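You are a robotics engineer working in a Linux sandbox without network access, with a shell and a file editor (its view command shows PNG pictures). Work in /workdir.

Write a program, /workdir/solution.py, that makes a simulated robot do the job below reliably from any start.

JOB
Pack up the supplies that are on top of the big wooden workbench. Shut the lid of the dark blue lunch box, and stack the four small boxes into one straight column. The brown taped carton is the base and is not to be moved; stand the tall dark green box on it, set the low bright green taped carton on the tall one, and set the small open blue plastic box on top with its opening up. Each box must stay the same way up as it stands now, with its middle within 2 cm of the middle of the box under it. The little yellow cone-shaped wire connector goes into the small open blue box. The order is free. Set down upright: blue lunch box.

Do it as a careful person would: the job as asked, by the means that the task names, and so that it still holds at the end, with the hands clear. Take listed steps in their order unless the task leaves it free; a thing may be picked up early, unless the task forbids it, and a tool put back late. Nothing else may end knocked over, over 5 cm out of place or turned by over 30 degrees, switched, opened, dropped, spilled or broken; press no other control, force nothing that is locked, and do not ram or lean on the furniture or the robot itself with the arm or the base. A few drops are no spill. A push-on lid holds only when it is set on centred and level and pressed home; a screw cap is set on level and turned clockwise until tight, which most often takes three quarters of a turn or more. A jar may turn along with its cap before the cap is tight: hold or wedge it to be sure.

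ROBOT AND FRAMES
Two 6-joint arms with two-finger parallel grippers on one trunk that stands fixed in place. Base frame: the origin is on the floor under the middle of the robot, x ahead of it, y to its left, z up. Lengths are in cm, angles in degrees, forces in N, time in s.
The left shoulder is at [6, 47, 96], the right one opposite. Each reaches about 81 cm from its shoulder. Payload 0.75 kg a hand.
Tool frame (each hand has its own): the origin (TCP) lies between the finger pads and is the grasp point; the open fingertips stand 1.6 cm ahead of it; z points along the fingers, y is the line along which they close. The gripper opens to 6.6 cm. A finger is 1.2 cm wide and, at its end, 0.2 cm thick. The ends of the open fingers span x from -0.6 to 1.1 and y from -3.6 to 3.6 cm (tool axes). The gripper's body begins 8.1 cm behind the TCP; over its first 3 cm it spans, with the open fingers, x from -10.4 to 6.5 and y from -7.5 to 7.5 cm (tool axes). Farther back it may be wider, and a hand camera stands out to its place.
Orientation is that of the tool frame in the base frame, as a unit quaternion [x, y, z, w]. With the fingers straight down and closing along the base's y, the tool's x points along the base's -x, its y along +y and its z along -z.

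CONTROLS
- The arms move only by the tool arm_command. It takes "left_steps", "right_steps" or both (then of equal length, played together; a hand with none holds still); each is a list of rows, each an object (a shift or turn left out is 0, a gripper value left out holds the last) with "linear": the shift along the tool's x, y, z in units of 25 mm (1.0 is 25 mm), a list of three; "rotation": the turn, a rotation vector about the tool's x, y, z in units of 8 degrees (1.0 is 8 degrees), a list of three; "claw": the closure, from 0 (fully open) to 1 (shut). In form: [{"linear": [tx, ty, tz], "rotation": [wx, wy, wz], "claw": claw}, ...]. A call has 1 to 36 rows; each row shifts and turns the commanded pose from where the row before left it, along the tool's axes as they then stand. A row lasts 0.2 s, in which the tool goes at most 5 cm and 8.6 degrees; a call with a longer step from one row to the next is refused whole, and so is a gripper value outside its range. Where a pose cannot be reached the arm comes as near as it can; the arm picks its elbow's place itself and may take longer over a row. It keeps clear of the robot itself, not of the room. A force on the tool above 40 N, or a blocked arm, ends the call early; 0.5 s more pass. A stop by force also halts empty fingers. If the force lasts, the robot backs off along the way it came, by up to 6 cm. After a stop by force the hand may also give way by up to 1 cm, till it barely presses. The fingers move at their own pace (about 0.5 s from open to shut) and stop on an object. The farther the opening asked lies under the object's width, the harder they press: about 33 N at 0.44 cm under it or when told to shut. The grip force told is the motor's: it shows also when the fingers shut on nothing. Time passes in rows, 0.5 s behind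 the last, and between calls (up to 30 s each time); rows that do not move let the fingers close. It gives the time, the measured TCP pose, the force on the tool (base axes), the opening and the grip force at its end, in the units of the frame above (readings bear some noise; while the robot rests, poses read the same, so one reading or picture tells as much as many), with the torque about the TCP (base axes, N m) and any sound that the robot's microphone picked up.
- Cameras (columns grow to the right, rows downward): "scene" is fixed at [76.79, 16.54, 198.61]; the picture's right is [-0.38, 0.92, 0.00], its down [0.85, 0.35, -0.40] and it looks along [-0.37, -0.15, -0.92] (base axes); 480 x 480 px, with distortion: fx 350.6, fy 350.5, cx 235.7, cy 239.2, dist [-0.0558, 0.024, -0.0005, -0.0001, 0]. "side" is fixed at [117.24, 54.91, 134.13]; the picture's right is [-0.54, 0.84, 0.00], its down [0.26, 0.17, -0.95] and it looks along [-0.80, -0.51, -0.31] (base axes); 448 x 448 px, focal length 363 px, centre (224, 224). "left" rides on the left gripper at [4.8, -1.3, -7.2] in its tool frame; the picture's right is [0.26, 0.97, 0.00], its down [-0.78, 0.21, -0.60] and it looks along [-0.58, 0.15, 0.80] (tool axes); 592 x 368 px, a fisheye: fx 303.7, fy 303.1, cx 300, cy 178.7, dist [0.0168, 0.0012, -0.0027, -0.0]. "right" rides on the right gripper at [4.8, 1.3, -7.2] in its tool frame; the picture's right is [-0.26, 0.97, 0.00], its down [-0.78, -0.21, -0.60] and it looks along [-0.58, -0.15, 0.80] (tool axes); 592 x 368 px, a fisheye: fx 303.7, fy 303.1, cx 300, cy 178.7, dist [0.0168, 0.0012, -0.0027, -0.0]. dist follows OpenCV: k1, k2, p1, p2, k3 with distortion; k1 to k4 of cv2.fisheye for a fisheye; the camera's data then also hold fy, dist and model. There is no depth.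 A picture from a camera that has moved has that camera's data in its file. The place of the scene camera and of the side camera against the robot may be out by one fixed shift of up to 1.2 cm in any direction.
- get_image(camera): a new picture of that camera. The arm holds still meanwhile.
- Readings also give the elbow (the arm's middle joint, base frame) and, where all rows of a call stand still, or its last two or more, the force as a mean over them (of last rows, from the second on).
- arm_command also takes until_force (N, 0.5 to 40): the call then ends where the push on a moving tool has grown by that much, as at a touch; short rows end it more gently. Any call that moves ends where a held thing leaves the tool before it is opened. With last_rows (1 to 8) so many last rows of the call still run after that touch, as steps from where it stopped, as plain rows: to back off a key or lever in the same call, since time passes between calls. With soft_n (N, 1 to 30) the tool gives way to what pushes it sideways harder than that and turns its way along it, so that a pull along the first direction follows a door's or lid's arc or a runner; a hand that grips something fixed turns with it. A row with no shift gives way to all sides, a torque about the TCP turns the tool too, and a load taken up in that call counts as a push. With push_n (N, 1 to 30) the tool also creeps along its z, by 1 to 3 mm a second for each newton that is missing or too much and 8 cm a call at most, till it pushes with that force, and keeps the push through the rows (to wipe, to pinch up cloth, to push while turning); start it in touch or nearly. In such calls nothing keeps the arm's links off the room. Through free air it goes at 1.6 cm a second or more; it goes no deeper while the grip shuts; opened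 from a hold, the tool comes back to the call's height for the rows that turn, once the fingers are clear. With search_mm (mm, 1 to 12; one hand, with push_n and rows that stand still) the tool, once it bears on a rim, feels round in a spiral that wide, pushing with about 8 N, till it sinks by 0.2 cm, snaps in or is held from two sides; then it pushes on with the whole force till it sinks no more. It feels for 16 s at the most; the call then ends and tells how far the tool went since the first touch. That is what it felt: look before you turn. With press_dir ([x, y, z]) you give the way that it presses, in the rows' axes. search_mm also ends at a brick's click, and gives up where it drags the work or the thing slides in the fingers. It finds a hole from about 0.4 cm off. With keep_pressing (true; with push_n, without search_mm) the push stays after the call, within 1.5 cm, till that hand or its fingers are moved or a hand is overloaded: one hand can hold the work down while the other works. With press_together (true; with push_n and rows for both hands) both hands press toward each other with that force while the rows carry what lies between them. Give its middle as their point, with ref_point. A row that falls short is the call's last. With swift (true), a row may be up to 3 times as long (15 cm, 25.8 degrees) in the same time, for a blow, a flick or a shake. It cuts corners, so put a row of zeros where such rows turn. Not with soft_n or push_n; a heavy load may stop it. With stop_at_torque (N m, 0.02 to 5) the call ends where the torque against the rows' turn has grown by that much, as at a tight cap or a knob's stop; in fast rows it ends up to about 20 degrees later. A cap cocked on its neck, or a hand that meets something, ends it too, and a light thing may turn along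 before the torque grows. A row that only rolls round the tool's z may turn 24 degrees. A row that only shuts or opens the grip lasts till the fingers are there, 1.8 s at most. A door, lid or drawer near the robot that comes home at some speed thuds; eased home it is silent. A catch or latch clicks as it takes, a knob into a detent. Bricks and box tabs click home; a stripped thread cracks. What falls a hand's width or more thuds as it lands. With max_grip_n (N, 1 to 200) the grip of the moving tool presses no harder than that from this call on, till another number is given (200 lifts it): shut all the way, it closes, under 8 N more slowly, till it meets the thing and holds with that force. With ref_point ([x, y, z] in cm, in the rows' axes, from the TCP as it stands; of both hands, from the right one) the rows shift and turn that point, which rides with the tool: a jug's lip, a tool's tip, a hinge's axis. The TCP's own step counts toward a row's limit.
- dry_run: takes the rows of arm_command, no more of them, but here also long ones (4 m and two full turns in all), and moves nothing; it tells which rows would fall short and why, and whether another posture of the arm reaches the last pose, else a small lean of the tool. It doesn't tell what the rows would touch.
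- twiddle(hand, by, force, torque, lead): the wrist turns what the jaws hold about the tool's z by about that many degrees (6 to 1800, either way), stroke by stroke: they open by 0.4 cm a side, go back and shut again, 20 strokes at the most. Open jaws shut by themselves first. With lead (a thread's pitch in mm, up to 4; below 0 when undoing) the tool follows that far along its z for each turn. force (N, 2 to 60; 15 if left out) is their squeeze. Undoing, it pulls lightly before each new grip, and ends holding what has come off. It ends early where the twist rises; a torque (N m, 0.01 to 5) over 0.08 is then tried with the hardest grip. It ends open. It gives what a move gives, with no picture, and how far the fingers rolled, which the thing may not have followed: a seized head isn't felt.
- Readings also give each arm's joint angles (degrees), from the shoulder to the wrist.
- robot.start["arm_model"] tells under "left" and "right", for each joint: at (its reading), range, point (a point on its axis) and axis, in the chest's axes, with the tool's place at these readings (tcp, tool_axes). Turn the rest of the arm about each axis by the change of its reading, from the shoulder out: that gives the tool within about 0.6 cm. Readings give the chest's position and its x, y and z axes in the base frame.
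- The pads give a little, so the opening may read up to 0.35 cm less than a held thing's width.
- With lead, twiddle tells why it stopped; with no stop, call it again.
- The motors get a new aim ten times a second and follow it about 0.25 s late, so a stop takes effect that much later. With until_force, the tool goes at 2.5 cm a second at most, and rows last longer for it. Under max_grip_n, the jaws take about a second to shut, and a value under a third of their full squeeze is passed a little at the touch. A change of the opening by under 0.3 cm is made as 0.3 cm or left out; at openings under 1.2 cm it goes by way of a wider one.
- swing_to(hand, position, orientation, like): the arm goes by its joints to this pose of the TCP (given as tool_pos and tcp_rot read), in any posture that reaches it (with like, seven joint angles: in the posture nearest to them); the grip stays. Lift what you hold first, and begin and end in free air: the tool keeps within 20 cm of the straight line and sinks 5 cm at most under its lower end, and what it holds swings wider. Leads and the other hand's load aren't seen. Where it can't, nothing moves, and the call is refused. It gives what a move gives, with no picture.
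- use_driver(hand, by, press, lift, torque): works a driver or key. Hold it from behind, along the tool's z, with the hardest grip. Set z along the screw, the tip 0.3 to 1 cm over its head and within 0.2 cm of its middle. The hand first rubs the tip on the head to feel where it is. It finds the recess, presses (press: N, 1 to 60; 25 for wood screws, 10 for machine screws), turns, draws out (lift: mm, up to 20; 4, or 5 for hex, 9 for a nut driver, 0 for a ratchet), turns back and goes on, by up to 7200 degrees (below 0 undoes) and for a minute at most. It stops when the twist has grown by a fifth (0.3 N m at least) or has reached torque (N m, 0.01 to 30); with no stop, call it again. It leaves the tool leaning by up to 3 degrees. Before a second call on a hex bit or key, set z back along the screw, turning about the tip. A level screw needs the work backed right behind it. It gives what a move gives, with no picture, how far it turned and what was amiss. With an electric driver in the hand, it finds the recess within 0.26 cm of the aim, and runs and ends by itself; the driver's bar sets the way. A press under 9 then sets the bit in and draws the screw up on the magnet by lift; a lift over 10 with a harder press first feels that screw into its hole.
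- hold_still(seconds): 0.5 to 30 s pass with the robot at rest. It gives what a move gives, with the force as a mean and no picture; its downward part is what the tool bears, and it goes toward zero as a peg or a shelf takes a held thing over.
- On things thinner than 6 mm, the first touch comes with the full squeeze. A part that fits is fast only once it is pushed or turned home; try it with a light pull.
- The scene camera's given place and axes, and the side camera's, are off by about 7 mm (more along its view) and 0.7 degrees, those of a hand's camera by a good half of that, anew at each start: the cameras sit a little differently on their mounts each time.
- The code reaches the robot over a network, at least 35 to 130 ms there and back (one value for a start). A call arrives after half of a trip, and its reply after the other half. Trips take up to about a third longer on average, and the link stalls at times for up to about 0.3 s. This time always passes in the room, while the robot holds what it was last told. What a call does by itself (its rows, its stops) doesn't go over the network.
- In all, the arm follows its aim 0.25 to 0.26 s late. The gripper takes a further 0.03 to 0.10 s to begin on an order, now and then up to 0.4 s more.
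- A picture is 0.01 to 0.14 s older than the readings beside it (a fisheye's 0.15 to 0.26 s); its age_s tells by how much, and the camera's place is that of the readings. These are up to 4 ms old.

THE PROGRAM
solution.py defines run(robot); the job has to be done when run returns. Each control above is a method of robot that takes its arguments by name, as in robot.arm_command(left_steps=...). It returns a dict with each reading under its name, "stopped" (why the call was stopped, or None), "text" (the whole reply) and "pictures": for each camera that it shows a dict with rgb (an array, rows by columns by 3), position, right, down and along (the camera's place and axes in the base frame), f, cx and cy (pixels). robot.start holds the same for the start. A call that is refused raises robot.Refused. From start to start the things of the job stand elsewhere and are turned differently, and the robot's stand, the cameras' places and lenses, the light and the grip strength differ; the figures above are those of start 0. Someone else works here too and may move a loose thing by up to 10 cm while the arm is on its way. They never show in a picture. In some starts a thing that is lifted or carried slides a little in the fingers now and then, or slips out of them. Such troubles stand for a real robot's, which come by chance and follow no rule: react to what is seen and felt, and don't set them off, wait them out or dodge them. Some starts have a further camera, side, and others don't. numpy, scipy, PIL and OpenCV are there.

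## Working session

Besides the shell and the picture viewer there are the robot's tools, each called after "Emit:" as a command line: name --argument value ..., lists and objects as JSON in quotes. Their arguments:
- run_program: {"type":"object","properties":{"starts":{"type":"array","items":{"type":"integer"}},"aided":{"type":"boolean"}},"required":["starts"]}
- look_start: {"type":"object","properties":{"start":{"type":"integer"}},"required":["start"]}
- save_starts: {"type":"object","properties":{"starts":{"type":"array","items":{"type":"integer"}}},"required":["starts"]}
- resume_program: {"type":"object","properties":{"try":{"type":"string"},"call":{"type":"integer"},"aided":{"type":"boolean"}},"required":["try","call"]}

Start 0 reads:
time_s: 0.0
left_tool_pos: [30.0, 47.01, 115.78]
left_tcp_rot: [0.001, 1.0, -0.001, -0.004]
left_ft_force: [0.0, 0.3, 0.3]
left_moment: [0.03, 0.01, 0.0]
left_gripper_width: 6.61
left_finger_force: 0.1
left_joint angles: [-0.1, -19.3, 0.0, 90.8, 0.1, 108.9, -0.2]
left_elbow: [1.69, 47.01, 126.29]
right_tool_pos: [30.06, -47.01, 115.83]
right_tcp_rot: [-0.002, 1.0, -0.001, -0.003]
right_ft_force: [-0.2, -0.2, 1.5]
right_moment: [0.02, -0.02, 0.04]
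right_gripper_width: 6.61
right_finger_force: 0.1
right_joint angles: [0.1, -19.3, 0.0, 90.8, -0.1, 108.9, -0.2]
right_elbow: [1.68, -47.01, 126.3]
chest position: [0.02, 0.0, 96.01]
chest axes: [[1.0, 0.0, 0.0], [0.0, 1.0, 0.0], [0.0, 0.0, 1.0]]
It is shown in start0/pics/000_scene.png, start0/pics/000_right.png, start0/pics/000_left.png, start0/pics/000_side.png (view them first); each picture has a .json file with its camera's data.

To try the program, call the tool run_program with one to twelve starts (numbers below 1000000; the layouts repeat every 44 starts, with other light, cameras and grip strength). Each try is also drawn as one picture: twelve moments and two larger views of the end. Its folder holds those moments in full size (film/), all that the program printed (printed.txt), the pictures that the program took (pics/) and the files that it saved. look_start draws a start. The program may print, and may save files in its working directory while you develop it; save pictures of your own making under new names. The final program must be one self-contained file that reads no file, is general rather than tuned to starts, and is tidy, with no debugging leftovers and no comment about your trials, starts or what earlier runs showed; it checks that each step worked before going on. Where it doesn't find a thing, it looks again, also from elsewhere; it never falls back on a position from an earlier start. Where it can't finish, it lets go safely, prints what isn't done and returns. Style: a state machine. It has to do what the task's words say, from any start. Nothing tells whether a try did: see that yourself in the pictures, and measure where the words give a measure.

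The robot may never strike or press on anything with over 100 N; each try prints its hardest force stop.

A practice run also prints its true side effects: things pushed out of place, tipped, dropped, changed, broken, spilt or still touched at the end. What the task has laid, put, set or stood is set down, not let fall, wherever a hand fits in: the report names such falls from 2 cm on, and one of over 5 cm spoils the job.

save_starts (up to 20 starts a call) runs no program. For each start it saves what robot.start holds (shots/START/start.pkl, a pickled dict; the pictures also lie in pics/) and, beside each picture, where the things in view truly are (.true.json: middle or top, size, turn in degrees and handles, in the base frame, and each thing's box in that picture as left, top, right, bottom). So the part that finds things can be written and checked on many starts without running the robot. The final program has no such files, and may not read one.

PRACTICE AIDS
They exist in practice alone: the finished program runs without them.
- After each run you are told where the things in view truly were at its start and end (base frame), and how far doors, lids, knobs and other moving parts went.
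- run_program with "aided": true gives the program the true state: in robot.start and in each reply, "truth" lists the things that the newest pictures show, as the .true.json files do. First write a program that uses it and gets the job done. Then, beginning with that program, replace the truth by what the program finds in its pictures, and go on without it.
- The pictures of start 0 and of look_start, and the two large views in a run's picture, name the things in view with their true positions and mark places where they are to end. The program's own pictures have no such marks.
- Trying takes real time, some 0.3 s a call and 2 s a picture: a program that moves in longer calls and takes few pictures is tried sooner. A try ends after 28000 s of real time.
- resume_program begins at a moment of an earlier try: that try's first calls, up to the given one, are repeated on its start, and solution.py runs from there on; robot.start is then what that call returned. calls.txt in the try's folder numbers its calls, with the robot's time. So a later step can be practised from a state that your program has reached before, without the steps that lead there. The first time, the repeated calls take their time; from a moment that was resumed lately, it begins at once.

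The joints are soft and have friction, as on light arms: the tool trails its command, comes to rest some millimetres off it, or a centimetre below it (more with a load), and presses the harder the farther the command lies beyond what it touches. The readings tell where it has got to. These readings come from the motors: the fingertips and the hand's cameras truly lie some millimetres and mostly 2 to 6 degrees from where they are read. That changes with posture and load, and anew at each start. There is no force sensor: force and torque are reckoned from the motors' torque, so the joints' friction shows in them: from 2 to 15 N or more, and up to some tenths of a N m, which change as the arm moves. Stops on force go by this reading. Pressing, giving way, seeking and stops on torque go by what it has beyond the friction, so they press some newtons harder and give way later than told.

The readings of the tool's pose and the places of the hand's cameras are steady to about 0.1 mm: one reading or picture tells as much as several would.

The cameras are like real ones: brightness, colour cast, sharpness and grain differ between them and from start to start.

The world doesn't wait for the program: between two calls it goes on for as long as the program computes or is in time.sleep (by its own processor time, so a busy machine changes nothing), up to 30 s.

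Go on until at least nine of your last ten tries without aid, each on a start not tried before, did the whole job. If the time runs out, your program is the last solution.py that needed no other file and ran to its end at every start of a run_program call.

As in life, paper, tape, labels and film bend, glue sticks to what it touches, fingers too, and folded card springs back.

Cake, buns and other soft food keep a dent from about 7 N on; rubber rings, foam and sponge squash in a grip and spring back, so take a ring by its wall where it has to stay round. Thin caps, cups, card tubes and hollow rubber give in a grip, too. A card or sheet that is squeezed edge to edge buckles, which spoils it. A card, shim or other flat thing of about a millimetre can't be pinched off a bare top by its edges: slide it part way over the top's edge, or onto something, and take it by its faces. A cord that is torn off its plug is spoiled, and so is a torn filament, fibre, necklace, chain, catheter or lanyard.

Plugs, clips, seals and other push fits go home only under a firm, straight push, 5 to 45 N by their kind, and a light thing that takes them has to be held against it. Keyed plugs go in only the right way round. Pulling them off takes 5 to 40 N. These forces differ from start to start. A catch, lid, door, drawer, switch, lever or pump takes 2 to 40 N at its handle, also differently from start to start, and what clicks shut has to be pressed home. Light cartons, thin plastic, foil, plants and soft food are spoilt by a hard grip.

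```bash
cd /workdir; ls -laR . | head -50; cat start0/pics/*.json; nproc; free -g; python3 -c "import cv2,scipy,numpy,sys;print(cv2.__version__,scipy.__version__,numpy.__version__,sys.version)"; pip list 2>/dev/null
```

```text
.:
total 16
drwxr-xr-x  4 agent agent 4096 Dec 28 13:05 .
drwxr-xr-x 22 root  root  4096 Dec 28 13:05 ..
drwxr-xr-x  2 agent agent 4096 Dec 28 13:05 pics
drwxr-xr-x  3 agent agent 4096 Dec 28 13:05 start0

./pics:
total 8
drwxr-xr-x 2 agent agent 4096 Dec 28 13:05 .
drwxr-xr-x 4 agent agent 4096 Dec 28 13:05 ..

./start0:
total 12
drwxr-xr-x 3 agent agent 4096 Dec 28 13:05 .
drwxr-xr-x 4 agent agent 4096 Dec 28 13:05 ..
drwxr-xr-x 2 agent agent 4096 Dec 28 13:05 pics

./start0/pics:
total 1268
drwxr-xr-x 2 agent agent   4096 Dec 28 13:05 .
drwxr-xr-x 3 agent agent   4096 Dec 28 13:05 ..
-rw-r--r-- 1 agent agent    268 Jan  1  1970 000_left.json
-rw-r--r-- 1 agent agent 340580 Jan  1  1970 000_left.png
-rw-r--r-- 1 agent agent    271 Jan  1  1970 000_right.json
-rw-r--r-- 1 agent agent 254796 Jan  1  1970 000_right.png
-rw-r--r-- 1 agent agent    274 Jan  1  1970 000_scene.json
-rw-r--r-- 1 agent agent 353456 Jan  1  1970 000_scene.png
-rw-r--r-- 1 agent agent    196 Jan  1  1970 000_side.json
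-rw-r--r-- 1 agent agent 313922 Jan  1  1970 000_side.png
{"position": [25.16, 45.8, 123.16], "right": [-0.2547, 0.9671, 0.0008], "down": [0.7811, 0.2052, 0.5897], "along": [0.5702, 0.1509, -0.8076], "f": 303.7, "cx": 300.0, "cy": 178.7, "fy": 303.1, "dist": [0.0168, 0.0012, -0.0027, -0.0], "model": "fisheye", "age_s": 0.22}{"position": [25.27, -45.76, 123.05], "right": [0.2526, 0.9676, -0.0036], "down": [0.78, -0.2014, 0.5925], "along": [0.5726, -0.1525, -0.8055], "f": 303.7, "cx": 300.0, "cy": 178.7, "fy": 303.1, "dist": [0.0168, 0.0012, -0.0027, -0.0], "model": "fisheye", "age_s": 0.173}{"position": [76.79, 16.54, 198.61], "right": [-0.3807, 0.9247, 0.0], "down": [0.8467, 0.3486, -0.402], "along": [-0.3717, -0.1531, -0.9156], "f": 350.6, "cx": 235.7, "cy": 239.2, "fy": 350.5, "dist": [-0.0558, 0.024, -0.0005, -0.0001, 0], "model": "radial", "age_s": 0.094}{"position": [117.24, 54.91, 134.13], "right": [-0.5375, 0.8432, 0.0], "down": [0.2616, 0.1668, -0.9507], "along": [-0.8016, -0.511, -0.3102], "f": 362.6, "cx": 224.0, "cy": 224.0, "age_s": 0.087}2
               total        used        free      shared  buff/cache   available
Mem:               3           0           3           0           0           3
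Swap:              0           0           0
4.12.0 1.16.1 2.3.5 3.13.15 (main, Aug  5 2026, 12:25:43) [GCC 15.3.0]
```

View /workdir/start0/pics/000_scene.png

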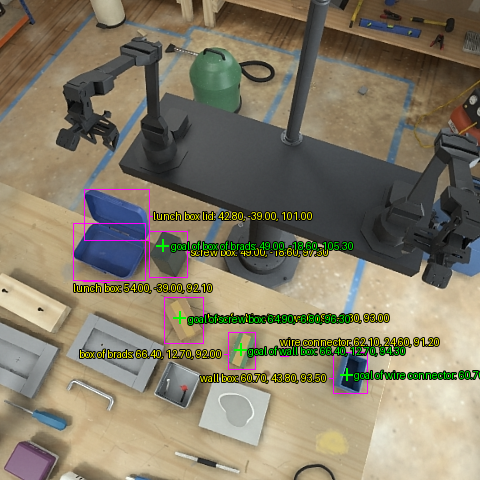

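View /workdir/start0/pics/000_right.png

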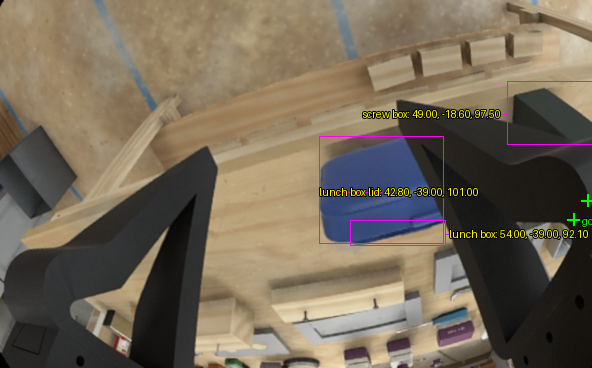

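View /workdir/start0/pics/000_left.png

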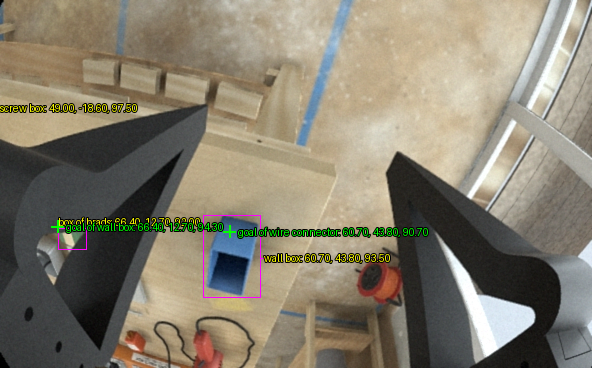

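View /workdir/start0/pics/000_side.png

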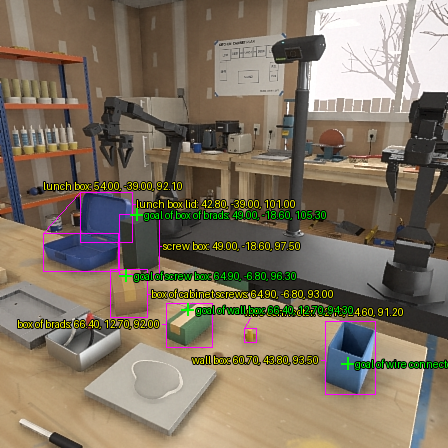

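Emit:
save_starts --starts '[0,1,2,3,4,5,6,7,8,9,10,11,12,13,14,15,16,17,18,19]'

```text
shots/0: start.pkl, pics/000_scene.true.json, pics/000_right.true.json, pics/000_left.true.json, pics/000_side.true.json
shots/1: start.pkl, pics/000_scene.true.json, pics/000_right.true.json, pics/000_left.true.json, pics/000_side.true.json
shots/2: start.pkl, pics/000_scene.true.json, pics/000_right.true.json, pics/000_left.true.json, pics/000_side.true.json
shots/3: start.pkl, pics/000_scene.true.json, pics/000_right.true.json, pics/000_left.true.json, pics/000_side.true.json
shots/4: start.pkl, pics/000_scene.true.json, pics/000_right.true.json, pics/000_left.true.json, pics/000_side.true.json
shots/5: start.pkl, pics/000_scene.true.json, pics/000_right.true.json, pics/000_left.true.json, pics/000_side.true.json
shots/6: start.pkl, pics/000_scene.true.json, pics/000_right.true.json, pics/000_left.true.json, pics/000_side.true.json
shots/7: start.pkl, pics/000_scene.true.json, pics/000_right.true.json, pics/000_left.true.json, pics/000_side.true.json
shots/8: start.pkl, pics/000_scene.true.json, pics/000_right.true.json, pics/000_left.true.json, pics/000_side.true.json
shots/9: start.pkl, pics/000_scene.true.json, pics/000_right.true.json, pics/000_left.true.json, pics/000_side.true.json
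shots/10: start.pkl, pics/000_scene.true.json, pics/000_right.true.json, pics/000_left.true.json, pics/000_side.true.json
shots/11: start.pkl, pics/000_scene.true.json, pics/000_right.true.json, pics/000_left.true.json, pics/000_side.true.json
shots/12: start.pkl, pics/000_scene.true.json, pics/000_right.true.json, pics/000_left.true.json, pics/000_side.true.json
shots/13: start.pkl, pics/000_scene.true.json, pics/000_right.true.json, pics/000_left.true.json, pics/000_side.true.json
shots/14: start.pkl, pics/000_scene.true.json, pics/000_right.true.json, pics/000_left.true.json, pics/000_side.true.json
shots/15: start.pkl, pics/000_scene.true.json, pics/000_right.true.json, pics/000_left.true.json, pics/000_side.true.json
shots/16: start.pkl, pics/000_scene.true.json, pics/000_right.true.json, pics/000_left.true.json, pics/000_side.true.json
shots/17: start.pkl, pics/000_scene.true.json, pics/000_right.true.json, pics/000_left.true.json, pics/000_side.true.json
shots/18: start.pkl, pics/000_scene.true.json, pics/000_right.true.json, pics/000_left.true.json, pics/000_side.true.json
shots/19: start.pkl, pics/000_scene.true.json, pics/000_right.true.json, pics/000_left.true.json, pics/000_side.true.json
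```

```bash
cd /workdir; ls -R shots/0; cat shots/0/pics/000_scene.true.json; echo; cat shots/0/pics/000_side.true.json; echo; python3 -c "
import pickle
d=pickle.load(open('shots/0/start.pkl','rb'))
for k,v in d.items():
    if k=='pictures':
        for c,p in v.items(): print(c,{a:(b.shape if hasattr(b,'shape') else b) for a,b in p.items()})
    else: print(k,repr(v))
"
```

```text
shots/0:
pics
start.pkl

shots/0/pics:
000_left.json
000_left.png
000_left.true.json
000_right.json
000_right.png
000_right.true.json
000_scene.json
000_scene.png
000_scene.true.json
000_side.json
000_side.png
000_side.true.json
{"time_s": 0.0, "things": [{"name": "lunch box lid", "centre": [42.8, -39.0, 101.0], "handles": [[42.6, -39.0, 108.1]], "moves": "turns", "axis": [0.0, -1.0, 0.0], "pivot": [46.9, -39.0, 94.4], "now": 105.0, "shut_open": [0.0, 105.0], "box": [84, 189, 149, 240]}, {"name": "screw box", "centre": [49.0, -18.6, 97.5], "size": [8.5, 6.0, 15.0], "yaw": 0.0, "tilt": 0, "foot_top_z": [90.0, 105.0], "box": [149, 231, 187, 277]}, {"name": "box of cabinet screws", "centre": [64.9, -6.8, 93.0], "size": [11.0, 7.0, 6.0], "yaw": -127.0, "tilt": 0, "foot_top_z": [90.0, 96.0], "box": [164, 297, 203, 343]}, {"name": "box of brads", "centre": [66.4, 12.7, 92.0], "size": [9.0, 5.0, 4.0], "yaw": 0.0, "tilt": 0, "foot_top_z": [90.0, 94.0], "box": [228, 332, 255, 369]}, {"name": "wall box", "centre": [60.7, 43.8, 93.5], "size": [9.5, 5.7, 7.0], "yaw": 0.0, "tilt": 0, "foot_top_z": [90.0, 97.0], "box": [333, 352, 367, 393]}, {"name": "wire connector", "centre": [62.1, 24.6, 91.2], "size": [2.4, 1.5, 2.4], "yaw": 125.0, "tilt": 0, "foot_top_z": [90.0, 92.4], "box": [280, 351, 288, 356]}, {"name": "lunch box", "centre": [54.0, -39.0, 92.1], "size": [21.0, 13.8, 4.3], "yaw": 90.0, "tilt":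 0, "foot_top_z": [90.0, 94.3], "box": [73, 223, 145, 280]}]}
{"time_s": 0.0, "things": [{"name": "lunch box lid", "centre": [42.8, -39.0, 101.0], "handles": [[42.6, -39.0, 108.1]], "moves": "turns", "axis": [0.0, -1.0, 0.0], "pivot": [46.9, -39.0, 94.4], "now": 105.0, "shut_open": [0.0, 105.0], "box": [80, 192, 132, 242]}, {"name": "screw box", "centre": [49.0, -18.6, 97.5], "size": [8.5, 6.0, 15.0], "yaw": 0.0, "tilt": 0, "foot_top_z": [90.0, 105.0], "box": [119, 214, 159, 274]}, {"name": "box of cabinet screws", "centre": [64.9, -6.8, 93.0], "size": [11.0, 7.0, 6.0], "yaw": -127.0, "tilt": 0, "foot_top_z": [90.0, 96.0], "box": [110, 269, 147, 317]}, {"name": "box of brads", "centre": [66.4, 12.7, 92.0], "size": [9.0, 5.0, 4.0], "yaw": 0.0, "tilt": 0, "foot_top_z": [90.0, 94.0], "box": [166, 303, 212, 347]}, {"name": "wall box", "centre": [60.7, 43.8, 93.5], "size": [9.5, 5.7, 7.0], "yaw": 0.0, "tilt": 0, "foot_top_z": [90.0, 97.0], "box": [325, 321, 375, 394]}, {"name": "wire connector", "centre": [62.1, 24.6, 91.2], "size": [2.4, 1.5, 2.4], "yaw": 125.0, "tilt": 0, "foot_top_z": [90.0, 92.4], "box": [244, 328, 256, 342]}, {"name": "lunch box", "centre": [54.0, -39.0, 92.1], "size": [21.0, 13.8, 4.3], "yaw": 90.0, "tilt": 0, "foot_top_z": [90.0, 94.3], "box": [43, 233, 118, 271]}]}
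stopped None
text 'time_s: 0.0\nleft_tool_pos: [30.0, 47.01, 115.78]\nleft_tcp_rot: [0.001, 1.0, -0.001, -0.004]\nleft_ft_force: [0.0, 0.3, 0.3]\nleft_moment: [0.03, 0.01, 0.0]\nleft_gripper_width: 6.61\nleft_finger_force: 0.1\nleft_joint angles: [-0.1, -19.3, 0.0, 90.8, 0.1, 108.9, -0.2]\nleft_elbow: [1.69, 47.01, 126.29]\nright_tool_pos: [30.06, -47.01, 115.83]\nright_tcp_rot: [-0.002, 1.0, -0.001, -0.003]\nright_ft_force: [-0.2, -0.2, 1.5]\nright_moment: [0.02, -0.02, 0.04]\nright_gripper_width: 6.61\nright_finger_force: 0.1\nright_joint angles: [0.1, -19.3, 0.0, 90.8, -0.1, 108.9, -0.2]\nright_elbow: [1.68, -47.01, 126.3]\nchest position: [0.02, 0.0, 96.01]\nchest axes: [[1.0, 0.0, 0.0], [0.0, 1.0, 0.0], [0.0, 0.0, 1.0]]'
time_s 0.0
left_tool_pos [30.0, 47.01, 115.78]
left_tcp_rot [0.001, 1.0, -0.001, -0.004]
left_ft_force [0.0, 0.3, 0.3]
left_moment [0.03, 0.01, 0.0]
left_gripper_width 6.61
left_finger_force 0.1
left_joint angles [-0.1, -19.3, 0.0, 90.8, 0.1, 108.9, -0.2]
left_elbow [1.69, 47.01, 126.29]
right_tool_pos [30.06, -47.01, 115.83]
right_tcp_rot [-0.002, 1.0, -0.001, -0.003]
right_ft_force [-0.2, -0.2, 1.5]
right_moment [0.02, -0.02, 0.04]
right_gripper_width 6.61
right_finger_force 0.1
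right_joint angles [0.1, -19.3, 0.0, 90.8, -0.1, 108.9, -0.2]
right_elbow [1.68, -47.01, 126.3]
chest position [0.02, 0.0, 96.01]
chest axes [[1.0, 0.0, 0.0], [0.0, 1.0, 0.0], [0.0, 0.0, 1.0]]
scene {'position': (3,), 'right': (3,), 'down': (3,), 'along': (3,), 'f': 350.6, 'cx': 235.7, 'cy': 239.2, 'fy': 350.5, 'dist': (5,), 'model': 'radial', 'age_s': 0.094, 'rgb': (480, 480, 3)}
right {'position': (3,), 'right': (3,), 'down': (3,), 'along': (3,), 'f': 303.7, 'cx': 300.0, 'cy': 178.7, 'fy': 303.1, 'dist': (4,), 'model': 'fisheye', 'age_s': 0.173, 'rgb': (368, 592, 3)}
left {'position': (3,), 'right': (3,), 'down': (3,), 'along': (3,), 'f': 303.7, 'cx': 300.0, 'cy': 178.7, 'fy': 303.1, 'dist': (4,), 'model': 'fisheye', 'age_s': 0.22, 'rgb': (368, 592, 3)}
side {'position': (3,), 'right': (3,), 'down': (3,), 'along': (3,), 'f': 362.6, 'cx': 224.0, 'cy': 224.0, 'age_s': 0.087, 'rgb': (448, 448, 3)}
arm_model {'left': {'at': [-0.12, -19.29, 0.0, 90.84, 0.08, 108.94, -0.21], 'range': [[-175.0, 175.0], [-104.0, 70.0], [0.0, 0.0], [2.0, 178.0], [-175.0, 175.0], [-105.0, 126.0], [-175.0, 175.0]], 'point': [[6.0, 47.0, -4.8], [6.0, 47.0, 0.0], [6.0, 47.0, 0.0], [1.71, 46.99, 30.28], [20.69, 47.03, 36.61], [30.17, 47.05, 39.77], [30.08, 47.04, 29.3]], 'axis': [[0.0, 0.0, -1.0], [-0.0022, 1.0, 0.0], [0.0, 0.0, 0.0], [-0.0022, 1.0, 0.0], [-0.9486, -0.0021, -0.3163], [-0.0018, 1.0, -0.0013], [0.0087, 0.0013, 1.0]], 'slides': [False, False, False, False, False, False, False], 'tcp': [30.01, 47.03, 19.8], 'tool_axes': [[-1.0, 0.0011, 0.0079], [0.0011, 1.0, -0.0013], [-0.0079, -0.0013, -1.0]]}, 'right': {'at': [0.1, -19.28, 0.0, 90.77, -0.11, 108.87, -0.21], 'range': [[-175.0, 175.0], [-104.0, 70.0], [0.0, 0.0], [2.0, 178.0], [-175.0, 175.0], [-105.0, 126.0], [-175.0, 175.0]], 'point':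 [[6.0, -47.0, -4.81], [6.0, -47.0, 0.0], [6.0, -47.0, 0.0], [1.72, -47.01, 30.28], [20.68, -46.98, 36.63], [30.17, -46.96, 39.81], [30.1, -46.98, 29.33]], 'axis': [[0.0, 0.0, 1.0], [-0.0017, 1.0, 0.0], [0.0, 0.0, 0.0], [-0.0017, 1.0, 0.0], [0.9483, 0.0016, 0.3174], [-0.0011, 1.0, -0.0019], [-0.0063, -0.0019, -1.0]], 'slides': [False, False, False, False, False, False, False], 'tcp': [30.05, -47.0, 19.83], 'tool_axes': [[-1.0, -0.0038, 0.0055], [-0.0038, 1.0, -0.0019], [-0.0055, -0.0019, -1.0]]}}
```

Emit:
save_starts --starts '[20,21,22,23,24,25,26,27,28,29,30,31,32,33,34,35,36,37,38,39]'

```text
shots/20: start.pkl, pics/000_scene.true.json, pics/000_right.true.json, pics/000_left.true.json, pics/000_side.true.json
shots/21: start.pkl, pics/000_scene.true.json, pics/000_right.true.json, pics/000_left.true.json, pics/000_side.true.json
shots/22: start.pkl, pics/000_scene.true.json, pics/000_right.true.json, pics/000_left.true.json, pics/000_side.true.json
shots/23: start.pkl, pics/000_scene.true.json, pics/000_right.true.json, pics/000_left.true.json, pics/000_side.true.json
shots/24: start.pkl, pics/000_scene.true.json, pics/000_right.true.json, pics/000_left.true.json, pics/000_side.true.json
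shots/25: start.pkl, pics/000_scene.true.json, pics/000_right.true.json, pics/000_left.true.json, pics/000_side.true.json
shots/26: start.pkl, pics/000_scene.true.json, pics/000_right.true.json, pics/000_left.true.json, pics/000_side.true.json
shots/27: start.pkl, pics/000_scene.true.json, pics/000_right.true.json, pics/000_left.true.json, pics/000_side.true.json
shots/28: start.pkl, pics/000_scene.true.json, pics/000_right.true.json, pics/000_left.true.json, pics/000_side.true.json
shots/29: start.pkl, pics/000_scene.true.json, pics/000_right.true.json, pics/000_left.true.json, pics/000_side.true.json
shots/30: start.pkl, pics/000_scene.true.json, pics/000_right.true.json, pics/000_left.true.json, pics/000_side.true.json
shots/31: start.pkl, pics/000_scene.true.json, pics/000_right.true.json, pics/000_left.true.json, pics/000_side.true.json
shots/32: start.pkl, pics/000_scene.true.json, pics/000_right.true.json, pics/000_left.true.json, pics/000_side.true.json
shots/33: start.pkl, pics/000_scene.true.json, pics/000_right.true.json, pics/000_left.true.json, pics/000_side.true.json
shots/34: start.pkl, pics/000_scene.true.json, pics/000_right.true.json, pics/000_left.true.json, pics/000_side.true.json
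shots/35: start.pkl, pics/000_scene.true.json, pics/000_right.true.json, pics/000_left.true.json, pics/000_side.true.json
shots/36: start.pkl, pics/000_scene.true.json, pics/000_right.true.json, pics/000_left.true.json, pics/000_side.true.json
shots/37: start.pkl, pics/000_scene.true.json, pics/000_right.true.json, pics/000_left.true.json, pics/000_side.true.json
shots/38: start.pkl, pics/000_scene.true.json, pics/000_right.true.json, pics/000_left.true.json, pics/000_side.true.json
shots/39: start.pkl, pics/000_scene.true.json, pics/000_right.true.json, pics/000_left.true.json, pics/000_side.true.json
```

Emit:
save_starts --starts '[40,41,42,43,44,45,46,47,48,49,50,51,52,53,54,55,56,57,58,59]'

```text
shots/40: start.pkl, pics/000_scene.true.json, pics/000_right.true.json, pics/000_left.true.json, pics/000_side.true.json
shots/41: start.pkl, pics/000_scene.true.json, pics/000_right.true.json, pics/000_left.true.json, pics/000_side.true.json
shots/42: start.pkl, pics/000_scene.true.json, pics/000_right.true.json, pics/000_left.true.json, pics/000_side.true.json
shots/43: start.pkl, pics/000_scene.true.json, pics/000_right.true.json, pics/000_left.true.json, pics/000_side.true.json
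shots/44: start.pkl, pics/000_scene.true.json, pics/000_right.true.json, pics/000_left.true.json, pics/000_side.true.json
shots/45: start.pkl, pics/000_scene.true.json, pics/000_right.true.json, pics/000_left.true.json, pics/000_side.true.json
shots/46: start.pkl, pics/000_scene.true.json, pics/000_right.true.json, pics/000_left.true.json, pics/000_side.true.json
shots/47: start.pkl, pics/000_scene.true.json, pics/000_right.true.json, pics/000_left.true.json, pics/000_side.true.json
shots/48: start.pkl, pics/000_scene.true.json, pics/000_right.true.json, pics/000_left.true.json, pics/000_side.true.json
shots/49: start.pkl, pics/000_scene.true.json, pics/000_right.true.json, pics/000_left.true.json, pics/000_side.true.json
shots/50: start.pkl, pics/000_scene.true.json, pics/000_right.true.json, pics/000_left.true.json, pics/000_side.true.json
shots/51: start.pkl, pics/000_scene.true.json, pics/000_right.true.json, pics/000_left.true.json, pics/000_side.true.json
shots/52: start.pkl, pics/000_scene.true.json, pics/000_right.true.json, pics/000_left.true.json, pics/000_side.true.json
shots/53: start.pkl, pics/000_scene.true.json, pics/000_right.true.json, pics/000_left.true.json, pics/000_side.true.json
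shots/54: start.pkl, pics/000_scene.true.json, pics/000_right.true.json, pics/000_left.true.json, pics/000_side.true.json
shots/55: start.pkl, pics/000_scene.true.json, pics/000_right.true.json, pics/000_left.true.json, pics/000_side.true.json
shots/56: start.pkl, pics/000_scene.true.json, pics/000_right.true.json, pics/000_left.true.json, pics/000_side.true.json
shots/57: start.pkl, pics/000_scene.true.json, pics/000_right.true.json, pics/000_left.true.json, pics/000_side.true.json
shots/58: start.pkl, pics/000_scene.true.json, pics/000_right.true.json, pics/000_left.true.json, pics/000_side.true.json
shots/59: start.pkl, pics/000_scene.true.json, pics/000_right.true.json, pics/000_left.true.json, pics/000_side.true.json
```

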